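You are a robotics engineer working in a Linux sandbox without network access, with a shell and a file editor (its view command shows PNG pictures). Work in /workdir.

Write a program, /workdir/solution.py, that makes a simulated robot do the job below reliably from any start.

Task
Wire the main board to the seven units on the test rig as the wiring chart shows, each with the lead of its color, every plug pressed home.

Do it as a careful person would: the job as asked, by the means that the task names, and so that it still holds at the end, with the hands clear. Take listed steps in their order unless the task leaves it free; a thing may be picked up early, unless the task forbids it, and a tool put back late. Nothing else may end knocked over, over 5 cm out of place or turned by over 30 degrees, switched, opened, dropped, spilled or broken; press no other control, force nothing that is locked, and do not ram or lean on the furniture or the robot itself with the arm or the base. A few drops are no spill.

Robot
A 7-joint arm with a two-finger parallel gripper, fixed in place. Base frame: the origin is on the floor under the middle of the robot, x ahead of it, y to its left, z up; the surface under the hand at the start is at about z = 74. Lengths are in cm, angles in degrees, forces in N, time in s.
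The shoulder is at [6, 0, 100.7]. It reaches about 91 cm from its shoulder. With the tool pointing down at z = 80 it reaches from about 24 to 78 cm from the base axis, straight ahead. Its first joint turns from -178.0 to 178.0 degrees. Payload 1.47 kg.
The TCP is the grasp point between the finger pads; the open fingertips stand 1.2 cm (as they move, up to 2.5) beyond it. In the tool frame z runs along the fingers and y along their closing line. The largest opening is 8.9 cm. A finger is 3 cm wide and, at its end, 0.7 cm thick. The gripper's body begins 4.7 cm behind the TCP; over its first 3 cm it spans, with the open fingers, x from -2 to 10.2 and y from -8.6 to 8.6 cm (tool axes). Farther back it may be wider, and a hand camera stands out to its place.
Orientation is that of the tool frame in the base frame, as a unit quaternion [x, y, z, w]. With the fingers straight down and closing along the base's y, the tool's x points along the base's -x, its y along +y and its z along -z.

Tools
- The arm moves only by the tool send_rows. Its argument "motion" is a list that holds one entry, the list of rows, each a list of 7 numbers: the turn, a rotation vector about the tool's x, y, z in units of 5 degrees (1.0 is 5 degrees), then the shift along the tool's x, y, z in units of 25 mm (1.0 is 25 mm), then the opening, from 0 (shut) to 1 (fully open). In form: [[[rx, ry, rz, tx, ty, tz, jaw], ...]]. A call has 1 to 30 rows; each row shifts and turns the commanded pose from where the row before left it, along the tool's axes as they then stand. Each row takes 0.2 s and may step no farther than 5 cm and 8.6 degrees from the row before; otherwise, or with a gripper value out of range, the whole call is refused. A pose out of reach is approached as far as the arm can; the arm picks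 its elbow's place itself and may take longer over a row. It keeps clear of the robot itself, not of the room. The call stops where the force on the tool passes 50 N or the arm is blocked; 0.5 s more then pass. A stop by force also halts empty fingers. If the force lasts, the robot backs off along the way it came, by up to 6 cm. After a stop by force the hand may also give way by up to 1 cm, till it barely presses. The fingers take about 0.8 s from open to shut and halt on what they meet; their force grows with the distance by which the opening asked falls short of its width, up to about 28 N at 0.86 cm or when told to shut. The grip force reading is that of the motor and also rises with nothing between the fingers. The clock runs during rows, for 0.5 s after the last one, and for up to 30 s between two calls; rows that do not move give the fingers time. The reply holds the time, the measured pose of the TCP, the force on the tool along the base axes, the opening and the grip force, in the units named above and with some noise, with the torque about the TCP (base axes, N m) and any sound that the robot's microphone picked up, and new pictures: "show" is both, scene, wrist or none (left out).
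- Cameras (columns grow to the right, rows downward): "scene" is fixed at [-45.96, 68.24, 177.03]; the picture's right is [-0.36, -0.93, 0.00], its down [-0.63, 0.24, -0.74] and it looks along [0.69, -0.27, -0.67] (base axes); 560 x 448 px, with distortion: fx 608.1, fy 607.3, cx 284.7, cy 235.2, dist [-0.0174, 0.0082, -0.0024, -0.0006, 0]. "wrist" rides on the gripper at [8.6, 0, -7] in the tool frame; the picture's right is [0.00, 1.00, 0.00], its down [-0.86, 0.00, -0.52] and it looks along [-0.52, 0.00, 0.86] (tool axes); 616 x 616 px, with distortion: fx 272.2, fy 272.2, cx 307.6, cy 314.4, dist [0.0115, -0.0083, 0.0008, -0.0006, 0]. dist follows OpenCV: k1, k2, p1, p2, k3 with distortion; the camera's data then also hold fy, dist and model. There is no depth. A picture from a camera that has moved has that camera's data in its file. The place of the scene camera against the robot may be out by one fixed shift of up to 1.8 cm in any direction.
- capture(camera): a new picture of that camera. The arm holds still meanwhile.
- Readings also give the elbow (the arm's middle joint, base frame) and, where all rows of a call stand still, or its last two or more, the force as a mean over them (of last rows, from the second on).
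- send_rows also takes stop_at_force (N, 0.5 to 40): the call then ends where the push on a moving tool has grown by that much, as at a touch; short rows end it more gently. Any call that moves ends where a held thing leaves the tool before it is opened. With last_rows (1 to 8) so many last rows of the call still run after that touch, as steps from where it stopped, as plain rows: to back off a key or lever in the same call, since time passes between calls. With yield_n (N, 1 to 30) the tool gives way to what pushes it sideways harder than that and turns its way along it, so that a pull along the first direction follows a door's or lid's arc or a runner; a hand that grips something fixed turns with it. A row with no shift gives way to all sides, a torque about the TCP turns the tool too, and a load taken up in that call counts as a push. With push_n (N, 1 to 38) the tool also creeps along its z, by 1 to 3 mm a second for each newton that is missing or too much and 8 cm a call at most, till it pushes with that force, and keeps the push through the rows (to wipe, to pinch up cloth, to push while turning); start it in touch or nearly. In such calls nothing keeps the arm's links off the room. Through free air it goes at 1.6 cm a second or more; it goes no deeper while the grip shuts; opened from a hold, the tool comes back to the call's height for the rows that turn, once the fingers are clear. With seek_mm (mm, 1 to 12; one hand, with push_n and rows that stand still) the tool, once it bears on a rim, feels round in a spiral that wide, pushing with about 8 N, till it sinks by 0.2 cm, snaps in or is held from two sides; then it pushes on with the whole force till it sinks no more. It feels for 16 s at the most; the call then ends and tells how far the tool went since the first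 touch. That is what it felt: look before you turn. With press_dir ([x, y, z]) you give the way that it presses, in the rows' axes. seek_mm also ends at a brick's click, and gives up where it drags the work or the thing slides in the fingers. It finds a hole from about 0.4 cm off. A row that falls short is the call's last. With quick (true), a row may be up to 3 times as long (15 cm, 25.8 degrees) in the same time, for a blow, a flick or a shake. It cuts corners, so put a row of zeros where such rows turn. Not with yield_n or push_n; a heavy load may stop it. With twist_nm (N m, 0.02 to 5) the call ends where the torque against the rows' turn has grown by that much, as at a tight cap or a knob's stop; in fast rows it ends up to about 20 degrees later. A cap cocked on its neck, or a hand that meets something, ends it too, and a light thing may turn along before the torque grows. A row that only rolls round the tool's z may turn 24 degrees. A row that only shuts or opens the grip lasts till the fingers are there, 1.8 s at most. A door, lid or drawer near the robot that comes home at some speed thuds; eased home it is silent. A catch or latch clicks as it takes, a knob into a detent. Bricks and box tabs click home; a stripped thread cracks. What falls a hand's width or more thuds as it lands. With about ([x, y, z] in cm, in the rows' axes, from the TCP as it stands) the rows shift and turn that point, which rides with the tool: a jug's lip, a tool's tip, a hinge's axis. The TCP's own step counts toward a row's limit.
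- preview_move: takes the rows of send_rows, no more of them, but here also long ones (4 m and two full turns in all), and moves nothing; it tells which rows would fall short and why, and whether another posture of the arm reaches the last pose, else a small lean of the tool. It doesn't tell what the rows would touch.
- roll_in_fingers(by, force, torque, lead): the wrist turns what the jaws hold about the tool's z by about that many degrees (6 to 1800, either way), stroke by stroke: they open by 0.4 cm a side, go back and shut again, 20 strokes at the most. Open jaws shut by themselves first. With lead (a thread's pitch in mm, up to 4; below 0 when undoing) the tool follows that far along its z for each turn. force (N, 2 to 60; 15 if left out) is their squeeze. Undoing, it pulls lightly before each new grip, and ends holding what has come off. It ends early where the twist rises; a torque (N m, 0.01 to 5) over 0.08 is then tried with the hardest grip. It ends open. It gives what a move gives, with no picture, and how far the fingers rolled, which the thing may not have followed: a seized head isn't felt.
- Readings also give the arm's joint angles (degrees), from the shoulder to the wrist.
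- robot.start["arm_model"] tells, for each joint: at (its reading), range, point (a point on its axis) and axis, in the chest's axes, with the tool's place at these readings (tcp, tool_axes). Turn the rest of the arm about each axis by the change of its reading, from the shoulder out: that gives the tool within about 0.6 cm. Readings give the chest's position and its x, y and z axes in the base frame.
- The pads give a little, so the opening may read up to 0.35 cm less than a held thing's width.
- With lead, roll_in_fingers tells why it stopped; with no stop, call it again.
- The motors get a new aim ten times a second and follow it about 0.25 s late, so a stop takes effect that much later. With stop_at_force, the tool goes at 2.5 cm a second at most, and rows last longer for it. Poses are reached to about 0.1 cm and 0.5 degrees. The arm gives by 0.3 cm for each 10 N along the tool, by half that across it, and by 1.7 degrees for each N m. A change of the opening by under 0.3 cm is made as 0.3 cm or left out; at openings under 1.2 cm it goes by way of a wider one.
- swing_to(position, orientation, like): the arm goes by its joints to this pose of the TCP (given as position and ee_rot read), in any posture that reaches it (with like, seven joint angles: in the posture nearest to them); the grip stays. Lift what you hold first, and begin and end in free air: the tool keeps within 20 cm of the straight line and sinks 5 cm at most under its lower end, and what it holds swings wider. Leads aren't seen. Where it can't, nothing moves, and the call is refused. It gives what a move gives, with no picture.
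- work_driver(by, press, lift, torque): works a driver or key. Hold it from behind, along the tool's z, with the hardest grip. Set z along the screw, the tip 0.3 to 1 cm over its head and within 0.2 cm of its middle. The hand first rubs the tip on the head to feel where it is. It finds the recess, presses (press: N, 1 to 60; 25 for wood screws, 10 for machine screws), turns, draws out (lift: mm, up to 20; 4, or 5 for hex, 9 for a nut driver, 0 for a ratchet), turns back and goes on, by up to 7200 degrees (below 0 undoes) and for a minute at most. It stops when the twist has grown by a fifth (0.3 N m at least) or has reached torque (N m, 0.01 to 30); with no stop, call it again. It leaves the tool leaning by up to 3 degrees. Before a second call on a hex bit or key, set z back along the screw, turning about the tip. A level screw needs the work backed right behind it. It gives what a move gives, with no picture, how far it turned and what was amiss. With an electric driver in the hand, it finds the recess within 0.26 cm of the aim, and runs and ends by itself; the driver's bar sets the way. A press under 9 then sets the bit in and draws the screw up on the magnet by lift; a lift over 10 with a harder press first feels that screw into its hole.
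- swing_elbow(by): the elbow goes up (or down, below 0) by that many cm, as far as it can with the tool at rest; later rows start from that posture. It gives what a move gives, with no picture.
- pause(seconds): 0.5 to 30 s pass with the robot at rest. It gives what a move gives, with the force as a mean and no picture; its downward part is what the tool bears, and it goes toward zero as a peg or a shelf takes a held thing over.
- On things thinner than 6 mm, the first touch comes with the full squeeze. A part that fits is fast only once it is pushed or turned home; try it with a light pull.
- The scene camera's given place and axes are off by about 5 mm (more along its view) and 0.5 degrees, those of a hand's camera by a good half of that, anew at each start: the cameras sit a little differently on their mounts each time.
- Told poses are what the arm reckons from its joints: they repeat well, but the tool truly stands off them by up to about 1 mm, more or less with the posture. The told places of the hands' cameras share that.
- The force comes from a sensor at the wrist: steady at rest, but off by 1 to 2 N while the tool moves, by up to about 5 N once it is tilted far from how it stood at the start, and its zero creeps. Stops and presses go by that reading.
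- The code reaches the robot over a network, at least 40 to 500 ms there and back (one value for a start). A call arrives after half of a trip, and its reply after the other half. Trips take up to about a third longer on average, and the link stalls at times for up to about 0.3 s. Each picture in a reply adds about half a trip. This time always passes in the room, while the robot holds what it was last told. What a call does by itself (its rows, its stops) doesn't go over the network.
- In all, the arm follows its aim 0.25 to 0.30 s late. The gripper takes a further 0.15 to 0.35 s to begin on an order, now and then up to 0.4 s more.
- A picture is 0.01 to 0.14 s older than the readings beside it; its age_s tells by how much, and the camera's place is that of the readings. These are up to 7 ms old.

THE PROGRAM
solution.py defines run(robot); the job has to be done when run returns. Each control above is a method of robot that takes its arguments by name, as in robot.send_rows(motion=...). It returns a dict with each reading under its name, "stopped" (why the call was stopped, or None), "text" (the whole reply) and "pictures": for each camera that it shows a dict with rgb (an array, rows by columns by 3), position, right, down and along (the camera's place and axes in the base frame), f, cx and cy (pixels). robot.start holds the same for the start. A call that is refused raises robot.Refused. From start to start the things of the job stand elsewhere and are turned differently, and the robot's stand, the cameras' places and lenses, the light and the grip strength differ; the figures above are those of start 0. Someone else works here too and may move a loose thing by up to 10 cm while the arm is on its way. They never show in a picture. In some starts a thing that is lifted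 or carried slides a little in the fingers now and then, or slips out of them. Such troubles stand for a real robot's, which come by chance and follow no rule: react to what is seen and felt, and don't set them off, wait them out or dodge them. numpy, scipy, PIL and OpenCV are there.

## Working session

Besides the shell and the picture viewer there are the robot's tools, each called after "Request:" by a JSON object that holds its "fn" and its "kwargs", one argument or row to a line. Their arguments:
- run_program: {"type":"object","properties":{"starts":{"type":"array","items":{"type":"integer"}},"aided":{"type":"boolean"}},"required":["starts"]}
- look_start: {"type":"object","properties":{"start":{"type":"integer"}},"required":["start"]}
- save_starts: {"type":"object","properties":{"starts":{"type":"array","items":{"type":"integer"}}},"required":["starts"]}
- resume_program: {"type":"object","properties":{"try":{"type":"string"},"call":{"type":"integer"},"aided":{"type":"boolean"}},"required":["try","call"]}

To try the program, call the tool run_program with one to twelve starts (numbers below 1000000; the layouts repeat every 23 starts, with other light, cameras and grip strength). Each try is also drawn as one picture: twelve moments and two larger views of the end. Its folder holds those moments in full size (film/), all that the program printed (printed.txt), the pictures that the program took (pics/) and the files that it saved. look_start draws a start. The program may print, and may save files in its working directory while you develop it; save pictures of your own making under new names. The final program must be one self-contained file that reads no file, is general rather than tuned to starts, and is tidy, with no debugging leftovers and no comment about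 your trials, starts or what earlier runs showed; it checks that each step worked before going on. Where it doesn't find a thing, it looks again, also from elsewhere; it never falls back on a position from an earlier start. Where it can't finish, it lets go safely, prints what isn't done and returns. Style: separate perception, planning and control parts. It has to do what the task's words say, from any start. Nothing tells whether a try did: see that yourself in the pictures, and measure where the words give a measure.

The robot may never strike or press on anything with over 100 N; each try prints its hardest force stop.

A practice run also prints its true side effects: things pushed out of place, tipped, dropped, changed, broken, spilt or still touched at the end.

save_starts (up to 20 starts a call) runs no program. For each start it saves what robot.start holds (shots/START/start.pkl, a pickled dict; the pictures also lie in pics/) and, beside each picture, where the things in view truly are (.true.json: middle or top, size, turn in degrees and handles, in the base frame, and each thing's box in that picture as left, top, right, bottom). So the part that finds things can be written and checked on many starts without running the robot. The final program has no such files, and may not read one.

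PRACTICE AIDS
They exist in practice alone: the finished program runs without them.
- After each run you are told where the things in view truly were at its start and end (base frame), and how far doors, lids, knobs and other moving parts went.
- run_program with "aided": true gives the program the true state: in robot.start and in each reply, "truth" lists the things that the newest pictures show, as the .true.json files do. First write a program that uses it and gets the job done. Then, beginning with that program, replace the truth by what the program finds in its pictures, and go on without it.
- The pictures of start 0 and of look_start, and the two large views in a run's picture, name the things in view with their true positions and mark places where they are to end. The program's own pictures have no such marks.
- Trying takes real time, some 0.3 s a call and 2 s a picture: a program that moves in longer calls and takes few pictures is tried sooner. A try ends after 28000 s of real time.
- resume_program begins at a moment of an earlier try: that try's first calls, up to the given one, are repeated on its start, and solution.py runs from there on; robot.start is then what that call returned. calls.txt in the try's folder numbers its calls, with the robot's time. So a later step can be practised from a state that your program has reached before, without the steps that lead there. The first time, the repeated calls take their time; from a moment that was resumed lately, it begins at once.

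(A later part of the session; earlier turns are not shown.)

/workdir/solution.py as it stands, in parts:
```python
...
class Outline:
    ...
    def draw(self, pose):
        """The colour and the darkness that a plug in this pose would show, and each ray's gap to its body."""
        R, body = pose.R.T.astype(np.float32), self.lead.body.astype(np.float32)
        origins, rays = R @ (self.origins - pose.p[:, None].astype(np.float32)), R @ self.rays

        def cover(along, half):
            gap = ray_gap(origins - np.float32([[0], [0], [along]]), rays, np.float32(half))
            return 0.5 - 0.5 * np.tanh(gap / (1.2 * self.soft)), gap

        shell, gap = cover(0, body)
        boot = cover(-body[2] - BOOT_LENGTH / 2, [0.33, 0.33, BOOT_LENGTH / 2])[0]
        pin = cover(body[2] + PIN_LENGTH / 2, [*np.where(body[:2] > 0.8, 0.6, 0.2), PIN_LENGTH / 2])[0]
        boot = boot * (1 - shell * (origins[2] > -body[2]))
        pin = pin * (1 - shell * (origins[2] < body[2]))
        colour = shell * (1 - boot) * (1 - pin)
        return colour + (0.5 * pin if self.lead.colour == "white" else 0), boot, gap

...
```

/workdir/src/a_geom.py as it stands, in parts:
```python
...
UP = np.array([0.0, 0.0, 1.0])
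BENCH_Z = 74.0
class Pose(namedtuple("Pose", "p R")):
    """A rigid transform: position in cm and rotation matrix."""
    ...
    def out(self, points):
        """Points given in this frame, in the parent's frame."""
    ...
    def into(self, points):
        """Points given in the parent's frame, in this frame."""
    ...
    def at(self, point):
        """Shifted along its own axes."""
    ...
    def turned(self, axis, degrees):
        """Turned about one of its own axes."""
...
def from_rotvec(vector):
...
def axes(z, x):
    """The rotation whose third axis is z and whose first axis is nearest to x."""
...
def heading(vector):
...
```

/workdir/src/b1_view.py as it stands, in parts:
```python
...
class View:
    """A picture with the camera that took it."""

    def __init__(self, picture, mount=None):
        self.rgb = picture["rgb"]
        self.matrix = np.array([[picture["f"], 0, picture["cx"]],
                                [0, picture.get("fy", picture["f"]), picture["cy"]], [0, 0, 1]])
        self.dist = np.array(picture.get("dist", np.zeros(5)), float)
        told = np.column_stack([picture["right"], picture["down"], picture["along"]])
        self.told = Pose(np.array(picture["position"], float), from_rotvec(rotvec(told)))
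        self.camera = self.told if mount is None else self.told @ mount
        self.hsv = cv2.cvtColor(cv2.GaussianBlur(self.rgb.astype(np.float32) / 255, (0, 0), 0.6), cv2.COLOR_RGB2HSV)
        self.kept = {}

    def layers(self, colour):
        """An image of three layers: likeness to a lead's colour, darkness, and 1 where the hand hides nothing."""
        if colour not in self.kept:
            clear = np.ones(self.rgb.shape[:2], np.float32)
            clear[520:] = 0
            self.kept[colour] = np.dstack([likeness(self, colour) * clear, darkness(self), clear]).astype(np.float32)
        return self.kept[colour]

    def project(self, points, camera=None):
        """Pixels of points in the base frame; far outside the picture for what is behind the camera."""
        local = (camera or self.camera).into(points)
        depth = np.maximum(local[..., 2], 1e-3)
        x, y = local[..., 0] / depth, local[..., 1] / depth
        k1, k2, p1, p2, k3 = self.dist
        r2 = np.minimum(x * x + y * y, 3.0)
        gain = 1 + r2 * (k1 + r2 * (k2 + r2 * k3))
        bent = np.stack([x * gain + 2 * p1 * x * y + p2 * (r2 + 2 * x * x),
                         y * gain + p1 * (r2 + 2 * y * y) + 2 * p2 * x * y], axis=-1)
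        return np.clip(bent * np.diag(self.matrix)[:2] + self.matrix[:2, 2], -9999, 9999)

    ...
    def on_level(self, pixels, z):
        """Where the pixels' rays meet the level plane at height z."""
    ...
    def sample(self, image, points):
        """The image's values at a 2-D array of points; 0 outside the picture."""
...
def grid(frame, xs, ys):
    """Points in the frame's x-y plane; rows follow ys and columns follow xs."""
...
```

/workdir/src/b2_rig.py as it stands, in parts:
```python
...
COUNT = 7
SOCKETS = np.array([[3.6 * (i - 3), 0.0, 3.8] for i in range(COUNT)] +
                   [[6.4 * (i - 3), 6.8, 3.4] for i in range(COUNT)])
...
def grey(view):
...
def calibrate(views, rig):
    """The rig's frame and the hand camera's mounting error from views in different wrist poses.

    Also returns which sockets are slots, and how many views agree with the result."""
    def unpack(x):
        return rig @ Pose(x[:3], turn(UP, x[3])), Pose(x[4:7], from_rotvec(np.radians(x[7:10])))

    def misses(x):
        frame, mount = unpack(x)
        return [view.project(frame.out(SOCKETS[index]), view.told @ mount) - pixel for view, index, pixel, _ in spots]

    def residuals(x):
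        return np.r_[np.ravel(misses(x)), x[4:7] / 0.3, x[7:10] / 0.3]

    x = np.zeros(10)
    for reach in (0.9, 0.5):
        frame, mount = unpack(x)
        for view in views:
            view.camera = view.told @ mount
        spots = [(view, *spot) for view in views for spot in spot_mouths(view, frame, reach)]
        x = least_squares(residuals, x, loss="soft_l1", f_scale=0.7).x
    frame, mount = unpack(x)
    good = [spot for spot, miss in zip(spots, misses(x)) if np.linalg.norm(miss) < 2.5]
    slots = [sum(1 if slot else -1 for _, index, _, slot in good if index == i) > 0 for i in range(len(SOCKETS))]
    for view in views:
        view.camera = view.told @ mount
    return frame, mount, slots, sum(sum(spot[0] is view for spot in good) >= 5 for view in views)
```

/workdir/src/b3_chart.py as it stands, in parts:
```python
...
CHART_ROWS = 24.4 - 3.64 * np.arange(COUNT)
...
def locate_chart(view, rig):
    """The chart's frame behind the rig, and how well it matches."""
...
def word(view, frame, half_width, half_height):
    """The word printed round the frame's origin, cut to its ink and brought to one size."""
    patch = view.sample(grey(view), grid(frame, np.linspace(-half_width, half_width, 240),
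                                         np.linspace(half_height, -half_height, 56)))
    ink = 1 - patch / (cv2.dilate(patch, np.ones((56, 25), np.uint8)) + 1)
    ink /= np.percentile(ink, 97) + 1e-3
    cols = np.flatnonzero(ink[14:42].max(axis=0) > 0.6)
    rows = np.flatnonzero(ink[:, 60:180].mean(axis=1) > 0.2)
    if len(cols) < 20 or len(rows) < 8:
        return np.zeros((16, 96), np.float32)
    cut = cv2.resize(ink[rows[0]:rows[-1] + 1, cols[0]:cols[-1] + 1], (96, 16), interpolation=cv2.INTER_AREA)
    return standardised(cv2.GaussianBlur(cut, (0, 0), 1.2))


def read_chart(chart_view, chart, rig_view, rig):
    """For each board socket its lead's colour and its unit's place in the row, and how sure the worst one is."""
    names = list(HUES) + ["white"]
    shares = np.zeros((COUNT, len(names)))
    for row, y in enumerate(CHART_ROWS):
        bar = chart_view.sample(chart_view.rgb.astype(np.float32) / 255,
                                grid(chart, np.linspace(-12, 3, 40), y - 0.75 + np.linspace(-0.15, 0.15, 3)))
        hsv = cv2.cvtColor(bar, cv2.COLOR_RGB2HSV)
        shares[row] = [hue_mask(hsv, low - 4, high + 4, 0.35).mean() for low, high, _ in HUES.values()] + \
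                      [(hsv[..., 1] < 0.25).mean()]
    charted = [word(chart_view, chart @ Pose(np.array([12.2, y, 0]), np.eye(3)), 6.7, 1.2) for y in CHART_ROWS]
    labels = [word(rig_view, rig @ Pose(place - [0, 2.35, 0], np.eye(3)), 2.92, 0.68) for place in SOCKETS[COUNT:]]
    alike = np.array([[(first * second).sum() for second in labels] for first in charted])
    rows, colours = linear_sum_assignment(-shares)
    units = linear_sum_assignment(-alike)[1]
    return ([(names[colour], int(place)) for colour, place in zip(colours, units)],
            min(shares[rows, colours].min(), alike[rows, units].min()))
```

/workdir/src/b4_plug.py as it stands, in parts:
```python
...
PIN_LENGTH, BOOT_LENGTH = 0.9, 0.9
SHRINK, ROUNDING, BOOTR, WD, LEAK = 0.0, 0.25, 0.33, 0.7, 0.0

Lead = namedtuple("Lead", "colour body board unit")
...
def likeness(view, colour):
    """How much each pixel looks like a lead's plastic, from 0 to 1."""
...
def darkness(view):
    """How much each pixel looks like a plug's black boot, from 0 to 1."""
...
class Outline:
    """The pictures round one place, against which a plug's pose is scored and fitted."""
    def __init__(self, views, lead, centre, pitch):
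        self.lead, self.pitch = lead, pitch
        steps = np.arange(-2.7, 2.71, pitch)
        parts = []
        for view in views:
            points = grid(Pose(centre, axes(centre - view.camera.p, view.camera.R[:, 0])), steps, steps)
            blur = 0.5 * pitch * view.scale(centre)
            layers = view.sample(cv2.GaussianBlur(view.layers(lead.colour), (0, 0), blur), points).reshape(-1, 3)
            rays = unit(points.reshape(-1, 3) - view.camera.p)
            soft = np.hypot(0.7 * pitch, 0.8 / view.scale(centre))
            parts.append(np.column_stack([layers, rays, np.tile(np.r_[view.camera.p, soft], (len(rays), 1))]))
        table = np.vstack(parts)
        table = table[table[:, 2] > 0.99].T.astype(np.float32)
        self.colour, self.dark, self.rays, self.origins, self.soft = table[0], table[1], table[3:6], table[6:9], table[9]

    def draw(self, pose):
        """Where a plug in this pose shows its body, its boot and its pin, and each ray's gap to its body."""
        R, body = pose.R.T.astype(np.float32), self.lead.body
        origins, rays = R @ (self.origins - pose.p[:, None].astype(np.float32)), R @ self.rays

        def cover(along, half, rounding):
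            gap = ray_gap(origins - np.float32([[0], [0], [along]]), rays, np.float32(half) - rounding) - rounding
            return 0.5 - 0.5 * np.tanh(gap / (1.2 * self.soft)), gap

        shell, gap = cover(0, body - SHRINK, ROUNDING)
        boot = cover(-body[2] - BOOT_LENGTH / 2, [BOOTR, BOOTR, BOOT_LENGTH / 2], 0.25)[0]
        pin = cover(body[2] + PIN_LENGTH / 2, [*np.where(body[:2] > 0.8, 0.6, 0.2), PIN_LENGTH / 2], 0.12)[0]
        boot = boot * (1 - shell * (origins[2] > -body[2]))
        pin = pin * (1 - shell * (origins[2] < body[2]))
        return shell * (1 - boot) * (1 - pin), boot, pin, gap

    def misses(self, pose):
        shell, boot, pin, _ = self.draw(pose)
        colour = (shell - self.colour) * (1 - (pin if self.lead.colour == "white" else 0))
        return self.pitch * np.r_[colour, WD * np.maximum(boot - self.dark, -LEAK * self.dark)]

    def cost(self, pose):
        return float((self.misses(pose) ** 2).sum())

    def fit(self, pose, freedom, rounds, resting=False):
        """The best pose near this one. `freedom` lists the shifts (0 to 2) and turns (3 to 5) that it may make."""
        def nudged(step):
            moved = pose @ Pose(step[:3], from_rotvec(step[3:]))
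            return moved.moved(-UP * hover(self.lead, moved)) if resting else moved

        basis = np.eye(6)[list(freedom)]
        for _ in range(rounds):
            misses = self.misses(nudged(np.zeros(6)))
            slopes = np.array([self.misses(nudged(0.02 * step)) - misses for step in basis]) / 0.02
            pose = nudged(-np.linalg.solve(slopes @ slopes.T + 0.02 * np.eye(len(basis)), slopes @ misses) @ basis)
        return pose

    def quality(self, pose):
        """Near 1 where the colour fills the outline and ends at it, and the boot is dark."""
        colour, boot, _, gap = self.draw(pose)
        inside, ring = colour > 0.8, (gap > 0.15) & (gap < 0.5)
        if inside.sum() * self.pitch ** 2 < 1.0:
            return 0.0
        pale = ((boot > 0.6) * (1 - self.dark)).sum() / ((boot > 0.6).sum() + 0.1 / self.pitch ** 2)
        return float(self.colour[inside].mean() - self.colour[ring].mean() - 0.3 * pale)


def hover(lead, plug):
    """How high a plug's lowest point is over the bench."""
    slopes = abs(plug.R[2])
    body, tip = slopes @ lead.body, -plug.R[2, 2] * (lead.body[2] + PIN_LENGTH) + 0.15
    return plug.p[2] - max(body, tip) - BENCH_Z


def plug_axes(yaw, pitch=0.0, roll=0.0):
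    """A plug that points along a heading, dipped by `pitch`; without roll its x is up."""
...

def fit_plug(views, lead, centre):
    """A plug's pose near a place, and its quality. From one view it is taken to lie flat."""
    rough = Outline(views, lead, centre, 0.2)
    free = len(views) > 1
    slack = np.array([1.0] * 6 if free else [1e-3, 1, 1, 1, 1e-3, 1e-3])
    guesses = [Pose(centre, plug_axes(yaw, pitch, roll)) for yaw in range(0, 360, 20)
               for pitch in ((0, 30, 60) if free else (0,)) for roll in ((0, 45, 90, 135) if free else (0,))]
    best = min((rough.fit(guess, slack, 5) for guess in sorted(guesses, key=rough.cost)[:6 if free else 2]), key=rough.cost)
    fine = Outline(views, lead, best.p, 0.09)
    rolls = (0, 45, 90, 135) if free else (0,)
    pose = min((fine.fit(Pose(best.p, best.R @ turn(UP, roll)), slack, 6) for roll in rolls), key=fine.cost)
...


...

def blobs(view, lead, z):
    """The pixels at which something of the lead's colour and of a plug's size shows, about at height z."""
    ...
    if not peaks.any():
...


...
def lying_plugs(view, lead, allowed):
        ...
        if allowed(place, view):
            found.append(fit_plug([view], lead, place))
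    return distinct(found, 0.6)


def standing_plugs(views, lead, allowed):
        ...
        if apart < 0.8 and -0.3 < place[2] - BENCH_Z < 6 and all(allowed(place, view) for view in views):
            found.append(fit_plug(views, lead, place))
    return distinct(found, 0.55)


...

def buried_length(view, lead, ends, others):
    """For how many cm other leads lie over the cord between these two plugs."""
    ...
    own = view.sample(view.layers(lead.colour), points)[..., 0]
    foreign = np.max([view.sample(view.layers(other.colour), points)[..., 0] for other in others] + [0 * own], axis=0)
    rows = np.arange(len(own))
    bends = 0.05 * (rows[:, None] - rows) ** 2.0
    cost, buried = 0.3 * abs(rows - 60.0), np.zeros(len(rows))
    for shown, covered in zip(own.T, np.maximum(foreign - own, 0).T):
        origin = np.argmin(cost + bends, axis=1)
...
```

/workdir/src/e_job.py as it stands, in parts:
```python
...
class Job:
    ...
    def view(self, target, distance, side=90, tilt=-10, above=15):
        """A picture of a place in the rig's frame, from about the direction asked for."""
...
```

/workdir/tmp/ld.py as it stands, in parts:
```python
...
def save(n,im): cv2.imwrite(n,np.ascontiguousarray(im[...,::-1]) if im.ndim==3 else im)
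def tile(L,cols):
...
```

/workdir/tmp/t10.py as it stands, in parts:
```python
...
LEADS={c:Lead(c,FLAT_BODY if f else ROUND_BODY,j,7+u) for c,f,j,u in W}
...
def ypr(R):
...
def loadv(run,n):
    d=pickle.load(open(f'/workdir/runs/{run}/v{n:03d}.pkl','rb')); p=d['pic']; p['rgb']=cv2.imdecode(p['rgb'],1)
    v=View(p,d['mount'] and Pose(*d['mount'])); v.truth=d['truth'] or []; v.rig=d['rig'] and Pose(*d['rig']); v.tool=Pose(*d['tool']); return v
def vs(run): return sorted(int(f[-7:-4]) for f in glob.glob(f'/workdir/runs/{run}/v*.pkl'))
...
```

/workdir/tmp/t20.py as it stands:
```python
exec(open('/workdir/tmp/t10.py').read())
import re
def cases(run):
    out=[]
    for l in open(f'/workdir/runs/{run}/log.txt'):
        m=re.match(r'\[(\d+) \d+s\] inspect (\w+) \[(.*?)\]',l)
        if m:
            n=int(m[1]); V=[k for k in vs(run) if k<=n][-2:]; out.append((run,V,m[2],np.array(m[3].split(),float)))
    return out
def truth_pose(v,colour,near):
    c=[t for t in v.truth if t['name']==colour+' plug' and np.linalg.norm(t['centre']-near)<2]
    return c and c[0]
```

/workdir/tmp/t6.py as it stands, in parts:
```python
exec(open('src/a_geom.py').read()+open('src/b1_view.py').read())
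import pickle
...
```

View /workdir/tmp/a.png

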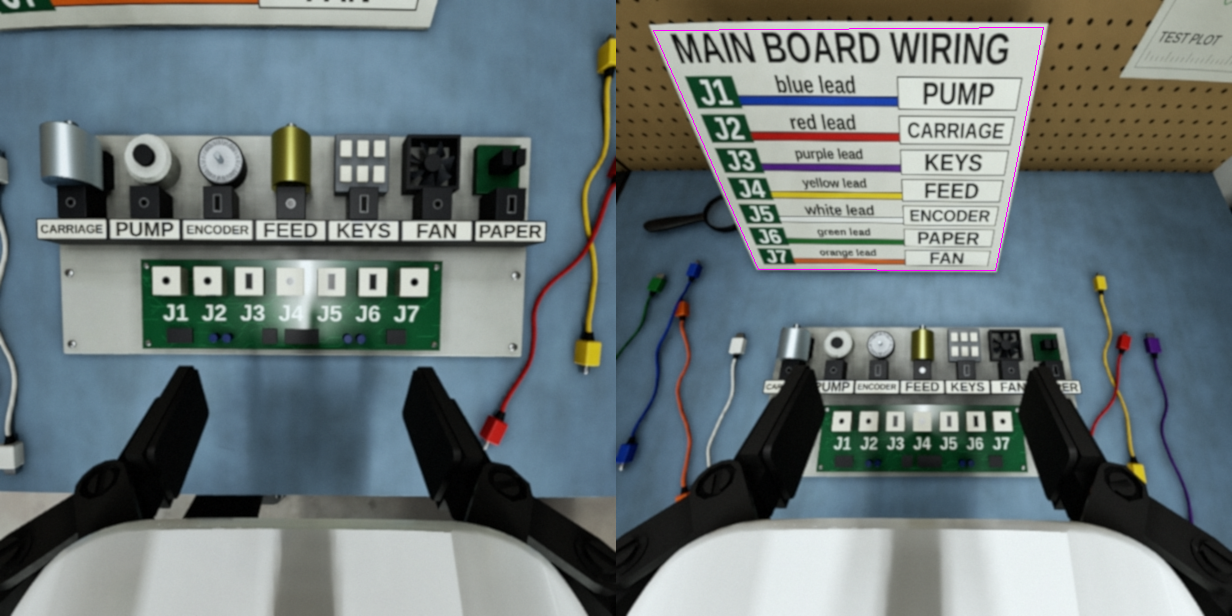

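```bash
cd /workdir && cat > tmp/t25.py <<'E'
exec(open('/workdir/tmp/t20.py').read())
L=[]
for run in ('007_start0','007_start1','007_start11'):
    V=[loadv(run,n) for n in vs(run)[:4]]
    top,front=V[0],V[1]
    rig,mount,slots,ag=calibrate([top]+V[2:4],V[1].rig); front.camera=front.told@mount
    chart,score=locate_chart(front,rig)
    A=[word(front, chart @ Pose(np.array([12.2, y, 0]), np.eye(3)), 6.7, 1.2) for y in CHART_ROWS]
    P=[front.sample(grey(front),grid(chart.at([12.2,y,0]),np.linspace(-6.7,6.7,192),np.linspace(1.2,-1.2,32))) for y in CHART_ROWS]
    B=[word(top, rig @ Pose(place - [0, 2.35, 0], np.eye(3)), 2.92, 0.68) for place in SOCKETS[COUNT:]]
    print(np.array([[(a*b).sum() for b in B] for a in A])[[1,0,4,3,2,6,5]])
    n=lambda w:cv2.resize(np.clip(128-w*2000,0,255),(192,32))
    L+=[P[i] for i in (1,0,4,3,2,6,5)]+[n(A[i]) for i in (1,0,4,3,2,6,5)]+[n(b) for b in B]
save('tmp/a.png',tile(L,7).astype(np.uint8))
E
python tmp/t25.py
```

```text
[[ 0.29 -0.07  0.03 -0.07 -0.02  0.02  0.01]
 [ 0.18  0.9   0.29  0.37  0.09  0.21  0.46]
 [ 0.13  0.17  0.43  0.13 -0.03  0.01  0.17]
 [ 0.06  0.24  0.11  0.95  0.18  0.06  0.12]
 [ 0.04  0.1   0.03  0.11  0.92 -0.07  0.35]
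 [ 0.14  0.22  0.13  0.07 -0.15  0.95  0.04]
 [ 0.26  0.48  0.36  0.14  0.31  0.08  0.97]]
[[ 0.88 -0.08  0.04 -0.01 -0.02  0.01 -0.01]
 [-0.1   0.98  0.2   0.32  0.12  0.23  0.43]
 [ 0.11  0.12  0.91  0.14 -0.01 -0.01  0.1 ]
 [-0.08  0.3   0.12  0.98  0.17  0.09  0.11]
 [-0.03  0.11 -0.02  0.22  0.99 -0.06  0.32]
 [ 0.09  0.2  -0.04  0.03 -0.13  0.97  0.02]
 [ 0.05  0.45  0.18  0.14  0.32  0.04  0.98]]
[[ 0.93 -0.09  0.1  -0.01  0.03  0.   -0.01]
 [-0.1   0.98  0.13  0.31  0.15  0.24  0.44]
 [ 0.09  0.12  0.91  0.14  0.01  0.03  0.17]
 [-0.08  0.27  0.16  0.98  0.24  0.08  0.08]
 [-0.    0.12  0.02  0.25  0.98 -0.09  0.24]
 [-0.07  0.22 -0.09  0.09 -0.12  0.97  0.07]
 [ 0.03  0.44  0.12  0.14  0.3   0.09  0.97]]
```

View /workdir/tmp/a.png

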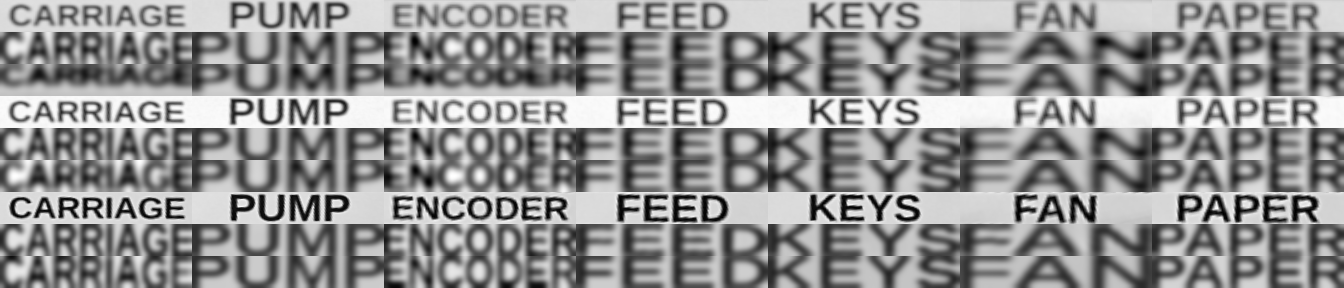

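```bash
cd /workdir && python - <<'E'
# ---- chart
s=open('src/b3_chart.py').read()
s=s.replace('''    cols = np.flatnonzero(ink[14:42].max(axis=0) > 0.6)
    rows = np.flatnonzero(ink[:, 60:180].mean(axis=1) > 0.2)
''','''    cols = np.flatnonzero(ink[18:38].max(axis=0) > 0.6)
    inked = ink[:, 60:180].mean(axis=1) > 0.2
    rows = np.flatnonzero(inked & (np.cumsum(~inked) == np.cumsum(~inked)[28]))
''')
s=s.replace('''    return ([(names[colour], int(place)) for colour, place in zip(colours, units)],
            min(shares[rows, colours].min(), alike[rows, units].min()))''','''    rivals = np.where(np.eye(COUNT, dtype=bool)[units], -1, alike).max(axis=1)
    return ([(names[colour], int(place)) for colour, place in zip(colours, units)],
            min(shares[rows, colours].min() / 2, np.sort(alike[rows, units] - rivals)[1]))''')
s=s.replace('''and how sure the worst one is."""''','''and how sure that is."""''')
open('src/b3_chart.py','w').write(s)
# ---- rig
s=open('src/b2_rig.py').read()
s=s.replace("Also returns which sockets are slots, and how many views agree with the result.","Also returns each socket's balance of votes for being a slot, and how many views agree with the result.")
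s=s.replace("for _, index, _, slot in good if index == i) > 0 for i","for _, index, _, slot in good if index == i) for i")
open('src/b2_rig.py','w').write(s)
# ---- view
s=open('src/b1_view.py').read()
s=s.replace('''    def __init__(self, picture, mount=None):
        self.rgb = picture["rgb"]''','''    def __init__(self, picture, mount=None, rig=None):
        self.rgb, self.rig = picture["rgb"], rig''')
a=s.index('    def layers(self'); b=s.index('    def project(')
s=s[:a]+'''    def layers(self, colour):
        """An image of four layers: likeness to a lead's colour, darkness, not hidden by the hand, not before the rig."""
        if colour not in self.kept:
            clear, plain = np.ones((2, *self.rgb.shape[:2]), np.float32)
            clear[520:] = 0
            if self.rig is not None:
                rows, cols = np.indices(plain.shape)[:, ::2, ::2]
                place = self.rig.into(self.on_level(np.column_stack([cols.ravel(), rows.ravel()]), BENCH_Z + 0.4))
                plain = cv2.resize(np.float32((abs(place[:, 0]) > 23) | (abs(place[:, 1] - 3.5) > 11)).reshape(rows.shape),
                                   plain.shape[::-1])
            self.kept[colour] = np.dstack([likeness(self, colour) * clear, darkness(self), clear, plain]).astype(np.float32)
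        return self.kept[colour]

'''+s[b:]
open('src/b1_view.py','w').write(s)
# ---- plug
s=open('src/b4_plug.py').read()
s=s.replace("\nSHRINK, ROUNDING, BOOTR, WD, LEAK = 0.0, 0.25, 0.33, 0.7, 0.0",'''
# The shifts (0 to 2) and turns (3 to 5) along a plug's own axes that a fit may use.
ANY_WAY, SLIDING = (0, 1, 2, 3, 4, 5), (1, 2, 3)''')
s=s.replace("cover(0, body - SHRINK, ROUNDING)","cover(0, body, 0.25)").replace("[BOOTR, BOOTR, BOOT","[0.33, 0.33, BOOT")
s=s.replace("points).reshape(-1, 3)\n            rays","points).reshape(-1, 4)\n            rays")
s=s.replace("self.colour, self.dark, self.rays, self.origins, self.soft = table[0], table[1], table[3:6], table[6:9], table[9]",
"self.colour, self.dark, _, self.plain = table[:4]\n        self.rays, self.origins, self.soft = table[4:7], table[7:10], table[10]")
a=s.index('    def misses(self, pose)'); b=s.index('def hover(')
s=s[:a]+'''    def misses(self, pose):
        """Colour missing inside the body, colour beyond it before the bare bench, and light on the boot."""
        shell, boot, pin, _ = self.draw(pose)
        excused = np.maximum(1 - self.plain, pin) if self.lead.colour == "white" else 0.7 * (1 - self.plain)
        colour = (shell - self.colour) * np.where(shell < self.colour, 1 - excused, 1)
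        return self.pitch * np.r_[colour, 0.7 * np.maximum(boot - self.dark, 0)]

    def cost(self, pose):
        return float((self.misses(pose) ** 2).sum())

    def fit(self, pose, freedom, rounds, height=None):
        """The best pose near this one; with `height`, its lowest point stays that far over the bench."""
        def nudged(step):
            moved = pose @ Pose(step[:3], from_rotvec(step[3:]))
            return moved if height is None else moved.moved(UP * (height - hover(self.lead, moved)))

        basis = np.eye(6)[list(freedom)]
        for _ in range(rounds):
            misses = self.misses(nudged(np.zeros(6)))
            slopes = np.array([self.misses(nudged(0.02 * step)) - misses for step in basis]) / 0.02
            pose = nudged(-np.linalg.solve(slopes @ slopes.T + 0.02 * np.eye(len(basis)), slopes @ misses) @ basis)
        return pose

    def quality(self, pose):
        """Near 1 where the colour fills the outline and ends at it, and the boot is dark."""
        shell, boot, _, gap = self.draw(pose)
        inside, ring = shell > 0.8, ((gap > 0.15) & (gap < 0.5)) * (0.1 + self.plain)
        if inside.sum() * self.pitch ** 2 < 1.0:
            return 0.0
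        pale = ((boot > 0.6) * (1 - self.dark)).sum() / ((boot > 0.6).sum() + 0.1 / self.pitch ** 2)
        return float(self.colour[inside].mean() - (self.colour * ring).sum() / (ring.sum() + 1e-3) - 0.3 * pale)


'''+s[b:]
a=s.index('def fit_plug('); b=s.index('def blobs(')
s=s[:a]+'''def fit_lying(view, lead, centre):
    """The pose of a plug that lies flat near a place, and its quality."""
    rough = Outline([view], lead, centre, 0.2)
    guesses = sorted((Pose(centre, plug_axes(yaw)) for yaw in range(0, 360, 20)), key=rough.cost)
    best = min((rough.fit(guess, SLIDING, 5) for guess in guesses[:2]), key=rough.cost)
    fine = Outline([view], lead, best.p, 0.09)
    pose = fine.fit(best, SLIDING, 5)
    return pose, fine.quality(pose)


def fit_standing(views, lead, centre):
    """The pose of a plug in whatever attitude near a place, and its quality."""
    rough = Outline(views, lead, centre, 0.2)
    guesses = sorted((Pose(centre, plug_axes(*angles))
                      for angles in itertools.product(range(0, 360, 20), (0, 30, 60), (0, 45, 90, 135))), key=rough.cost)
    pose = min((rough.fit(guess, ANY_WAY, 5) for guess in guesses[:6]), key=lambda fit: rough.cost(fit) + max(fit.R[2, 2], 0))
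    fine = Outline(views, lead, pose.p, 0.09)
    pose = fine.fit(pose, ANY_WAY, 4)
    height = 0.0 if hover(lead, pose) < 0.35 else None
    pose = min((fine.fit(pose.turned(UP, roll), ANY_WAY, 6, height) for roll in (0, 45, 90, 135)), key=fine.cost)
    if height is not None and abs(pose.R[2, 2]) < 0.1:
        flat = fine.fit(Pose(pose.p, plug_axes(heading(pose.R[:, 2]))), SLIDING, 5, height)
        pose = flat if fine.cost(flat) < fine.cost(pose) + 0.25 * len(views) else pose
    return pose, fine.quality(pose)


def follow_plug(view, lead, plug, width):
    """A known plug's pose after a small shift over the bench; None if it no longer shows there.

    `width` is the size of its body along the pose's y."""
    lead = lead._replace(body=np.array([lead.body[:2].sum() - width / 2, width / 2, lead.body[2]]))
    pose = plug
    for pitch in (0.25, 0.09):
        outline = Outline([view], lead, pose.p, pitch)
        pose = outline.fit(pose, SLIDING, 5, hover(lead, plug))
    return pose if outline.quality(pose) > 0.45 and np.linalg.norm(pose.p - plug.p) < 1.5 else None


'''+s[b:]
s=s.replace("found.append(fit_plug([view], lead, place))","found.append(fit_lying(view, lead, place))").replace("found.append(fit_plug(views, lead, place))","found.append(fit_standing(views, lead, place))")
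a=s.index('def buried_length')
s=s[:a]+'''def foreign(view, others, points):
    """How much each of these points looks like one of the other leads."""
    return np.max([view.sample(view.layers(other.colour), points)[..., 0] for other in others] + [0 * points[..., 0]], axis=0)


def crowded(view, plug, others):
    """Whether another lead lies where the fingers would come down beside this plug."""
    floor = Pose(np.r_[plug.p[:2], BENCH_Z + 0.3], axes(UP, plug.R[:, 2]))
    return foreign(view, others, grid(floor, np.arange(-1.8, 0.8, 0.1), np.arange(-2.3, 2.31, 0.1))).mean() > 0.025


'''+s[a:]
s=s.replace('''    foreign = np.max([view.sample(view.layers(other.colour), points)[..., 0] for other in others] + [0 * own], axis=0)
''','').replace("np.maximum(foreign - own, 0).T","np.maximum(foreign(view, others, points) - own, 0).T")
open('src/b4_plug.py','w').write(s)
s=open('tmp/t10.py').read()
s=s.replace("v=View(p,d['mount'] and Pose(*d['mount']))","v=View(p,d['mount'] and Pose(*d['mount']),d['rig'] and Pose(*d['rig']))")
open('tmp/t10.py','w').write(s)
E
cat > tmp/t24.py <<'E'
exec(open('/workdir/tmp/t20.py').read())
import sys
C=sum((cases(r) for r in sys.argv[1:]),[])
for run,V,col,p in C:
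    views=[loadv(run,n) for n in V]; p=views[0].rig.out(p); lead=LEADS[col]; t=truth_pose(views[0],col,p)
    t0=time.time(); P,q=fit_standing(views,lead,p)
    print(V[-1],f'{col:7s}',t and 90-t['tilt'],ypr(P.R),round(hover(lead,P),2),(P.p-t['centre']) if t else '',round(q,2),round(time.time()-t0,1))
E
python tmp/t24.py 007_start1 007_start11; python tmp/t25.py | head -8; cat tmp/fake.py
```

```text
23 purple  0 [-5.3 -0.   0. ] 0.0 [-0.07 -0.03  0.  ] 0.96 0.3
30 purple  0 [-4.8 -0.   0. ] 0.0 [-0.06 -0.02  0.  ] 0.96 0.2
38 white   0 [-3.8 -0.   0. ] 0.0 [-0.07 -0.15  0.  ] 0.88 0.3
58 white   28 [141.   24.2  -7.1] 0.0 [-0.01 -0.03  0.04] 0.9 0.3
65 white   28 [140.7  24.3  -7.1] 0.0 [-0.01 -0.01  0.04] 0.9 0.2
73 green   [] [ 4.8 -0.   0. ] 0.0  0.96 0.2
91 green   [] [ 6.5 -0.   0. ] 0.0  0.86 0.2
105 yellow  0 [ 1.3 -0.   0. ] 0.0 [ 0.05 -0.15  0.  ] 0.95 0.2
146 blue    0 [-6.7 -0.   0. ] 0.0 [-0.09 -0.12  0.  ] 0.96 0.2
169 blue    30 [-173.9   29.8  102.3] 0.0 [0.03 0.02 0.02] 0.9 0.2
192 orange  [] [-1.7 -0.   0. ] 0.0  0.95 0.2
234 red     0 [ 5.2 -0.   0. ] 0.0 [-0.05 -0.08  0.  ] 0.95 0.2
22 purple  0 [ 2.3 -0.   0. ] 0.0 [-0.12  0.02  0.  ] 0.98 0.2
64 white   0 [ 7.5 -0.   0. ] 0.0 [-0.12 -0.04  0.  ] 0.83 0.3
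79 white   0 [ 9.3 -0.   0. ] 0.0 [-0.04 -0.05  0.  ] 0.83 0.3
98 green   [] [ 5.7 -0.   0. ] 0.0  0.96 0.2
110 green   [] [ 6.5 -0.   0. ] 0.0  0.82 0.2
116 yellow  0 [-7.7 -0.   0. ] 0.0 [-0.09  0.05  0.  ] 0.97 0.2
158 blue    0 [ 1.1 -0.   0. ] 0.0 [-0.11  0.07  0.  ] 0.96 0.2
179 blue    16 [-174.4   17.6   95. ] 0.0 [-0.03  0.08 -0.02] 0.93 0.2
201 orange  [] [ 3.3 -0.   0. ] 0.0  0.98 0.2
225 orange  [] [157.8  28.7   1.6] 0.0  0.92 0.2
248 red     0 [11.1 -0.   0. ] 0.0 [-0.05  0.09  0.  ] 0.94 0.2
[[ 0.82 -0.06  0.1  -0.06 -0.03  0.03  0.01]
 [-0.06  0.98  0.21  0.37  0.09  0.21  0.46]
 [ 0.05  0.2   0.87  0.13 -0.06  0.01  0.17]
 [-0.07  0.26  0.06  0.95  0.18  0.06  0.12]
 [-0.08  0.06 -0.1   0.11  0.97 -0.07  0.35]
 [ 0.16  0.22  0.03  0.07 -0.16  0.95  0.04]
 [ 0.1   0.45  0.19  0.14  0.27  0.08  0.97]]
[[ 0.88 -0.07  0.03  0.   -0.01  0.02 -0.03]
import sys,glob,pickle,json,time
for _f in sorted(glob.glob('/workdir/src/[a-e]*.py')): exec(open(_f).read())
np.set_printoptions(precision=1,suppress=True,linewidth=220)
W=[('blue',0,0,1),('red',0,1,0),('purple',1,2,4),('yellow',0,3,3),('white',1,4,2),('green',1,5,6),('orange',0,6,5)]
LEADS=[Lead(c,FLAT_BODY if f else ROUND_BODY,j,7+u) for c,f,j,u in W]
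class Fake:
    class Refused(Exception): pass
    def __init__(s,st): s.start=st; s.k=Kinematics(st); s.q=np.array(st['joint angles']); s.t=0; s.w=8.9; s.nsw=0; s.maxq4=0
    def pose(s): p,R=s.k.forward(s.q[None])[:2]; return Pose(p[0],R[0])
    def rep(s):
        P=s.pose(); return {'position':P.p,'ee_rot':Rotation.from_matrix(P.R).as_quat(),'joint angles':s.q,'ft_force':[0,0,0],'width':s.w,'stopped':None,'heard':'snap'}
    def send_rows(s,motion,**k):
        P=s.pose()
        for r in motion[0]:
            P=P@Pose(np.array(r[3:6])*2.5,from_rotvec(np.radians(np.array(r[:3])*5))); s.q=s.k.inverse(P,s.q[None],4)[0][0]; s.t+=.2
        s.t+=.8; s.w=max(r[6]*8.9,s.grip); return s.rep()
    def swing_to(s,position,orientation,like):
        s.t+=1.3+np.abs(s.q-like).max()/55; s.q=np.array(like); s.nsw+=1; s.maxq4=max(s.maxq4,like[3]); return s.rep()
def layout(k,rng):
    st=pickle.load(open(f'/workdir/shots/{k}/start.pkl','rb')); v=View(st['pictures']['scene']); rig,_=locate_board(v); ch,sc=locate_chart(v,rig)
    t=json.load(open(glob.glob(f'/workdir/shots/{k}/pics/*scene*.true.json')[0])); t=t if isinstance(t,list) else t.get('things',t)
    loose={}
    for l in LEADS:
        P=[np.array(x['centre']) for x in t if x['name']==l.colour+' plug']
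        if len(P)<2:
            u=-rng.uniform(28,48); v0=rng.uniform(-17,2); P=[rig.out([u,v0,.7]),rig.out([u+rng.normal(0,3),v0+28.4,.7])]
        loose[l.colour]=[Pose(a,plug_axes(heading(a-b)+rng.normal(0,6))) for a,b in (P,P[::-1])]
    return st,rig,ch,loose
class FJ(Job):
    def survey(s):
        s.rig=s.T[1]; furnish(s.room,s.rig); put_chart(s.room,s.T[2],3.0)
        s.view([0, 3, 3.7], 24, tilt=-12); s.view([0, 22, 13], 36, tilt=-35); [s.view([0, 3, 3.7], 22, side, 25) for side in (0, -90)]
        put_chart(s.room,s.T[2],.3); s.leads=LEADS; s.loose=dict(s.T[3]); s.out=[f'survey {s.robot.t:.0f}s']
    def scan(s,spot):
        s.view([*spot,0],39,tilt=-18)
        if spot==(0,-10):
            e=s.endpose; s.loose[s.current.colour]=[e.moved([0,0,-.15]),e.at([0,0,-28]).turned([1,0,0],180).moved([0,0,-.15])]
    def inspect(s,lead,place,side,reach):
        way=s.arm.reach_any(stereo_ways(place,side)); s.arm.move(way[1:])
        if lead.board in s.seated:
            r=s.rng; pitch=r.uniform(0,30); return Pose(place+[r.normal(0,1.5),r.normal(0,1.5),-.2+pitch/40],plug_axes(side+r.normal(0,20),pitch,r.uniform(0,180) if pitch>12 else 90*r.integers(2)))
        return min(s.loose[lead.colour],key=lambda p:np.linalg.norm(p.p-place))
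    def grasp(s,lead,grip): s.robot.grip=grip.width; g=Job.grasp(s,lead,grip); s.robot.grip=g.width; return g
    def carry(s,grip,ways):
        e=Job.carry(s,grip,ways); s.endpose=e; l=s.current
        s.out.append(f"{l.colour[:3]}{'B' if l.board in s.seated else 'A' if e.p[2]>77 else 'R'}:{np.degrees(np.arctan2(grip.hold.R[2,2],-grip.hold.R[0,2])):.0f}/{wrap(attitude(s.rig.inverse()@e)[0]):.0f}"); return e
follow_plug=lambda v,l,p,w:p
Arm.look=lambda s,c=0:None
if __name__=='__main__':
  for k in map(int,sys.argv[1:]):
    rng=np.random.default_rng(k); T=layout(k%12,rng); f=Fake(T[0]); f.grip=0; j=FJ(f); j.T=T; j.rng=rng; t=time.time()
    try: j.work()
    except Setback as e: print('!!',e)
    print(k,'seated',len(j.seated),f'sim {f.t:.0f} real {time.time()-t:.0f} swings {f.nsw} q4 {f.maxq4:.0f}',' '.join(getattr(j,'out',[])),flush=True)
```

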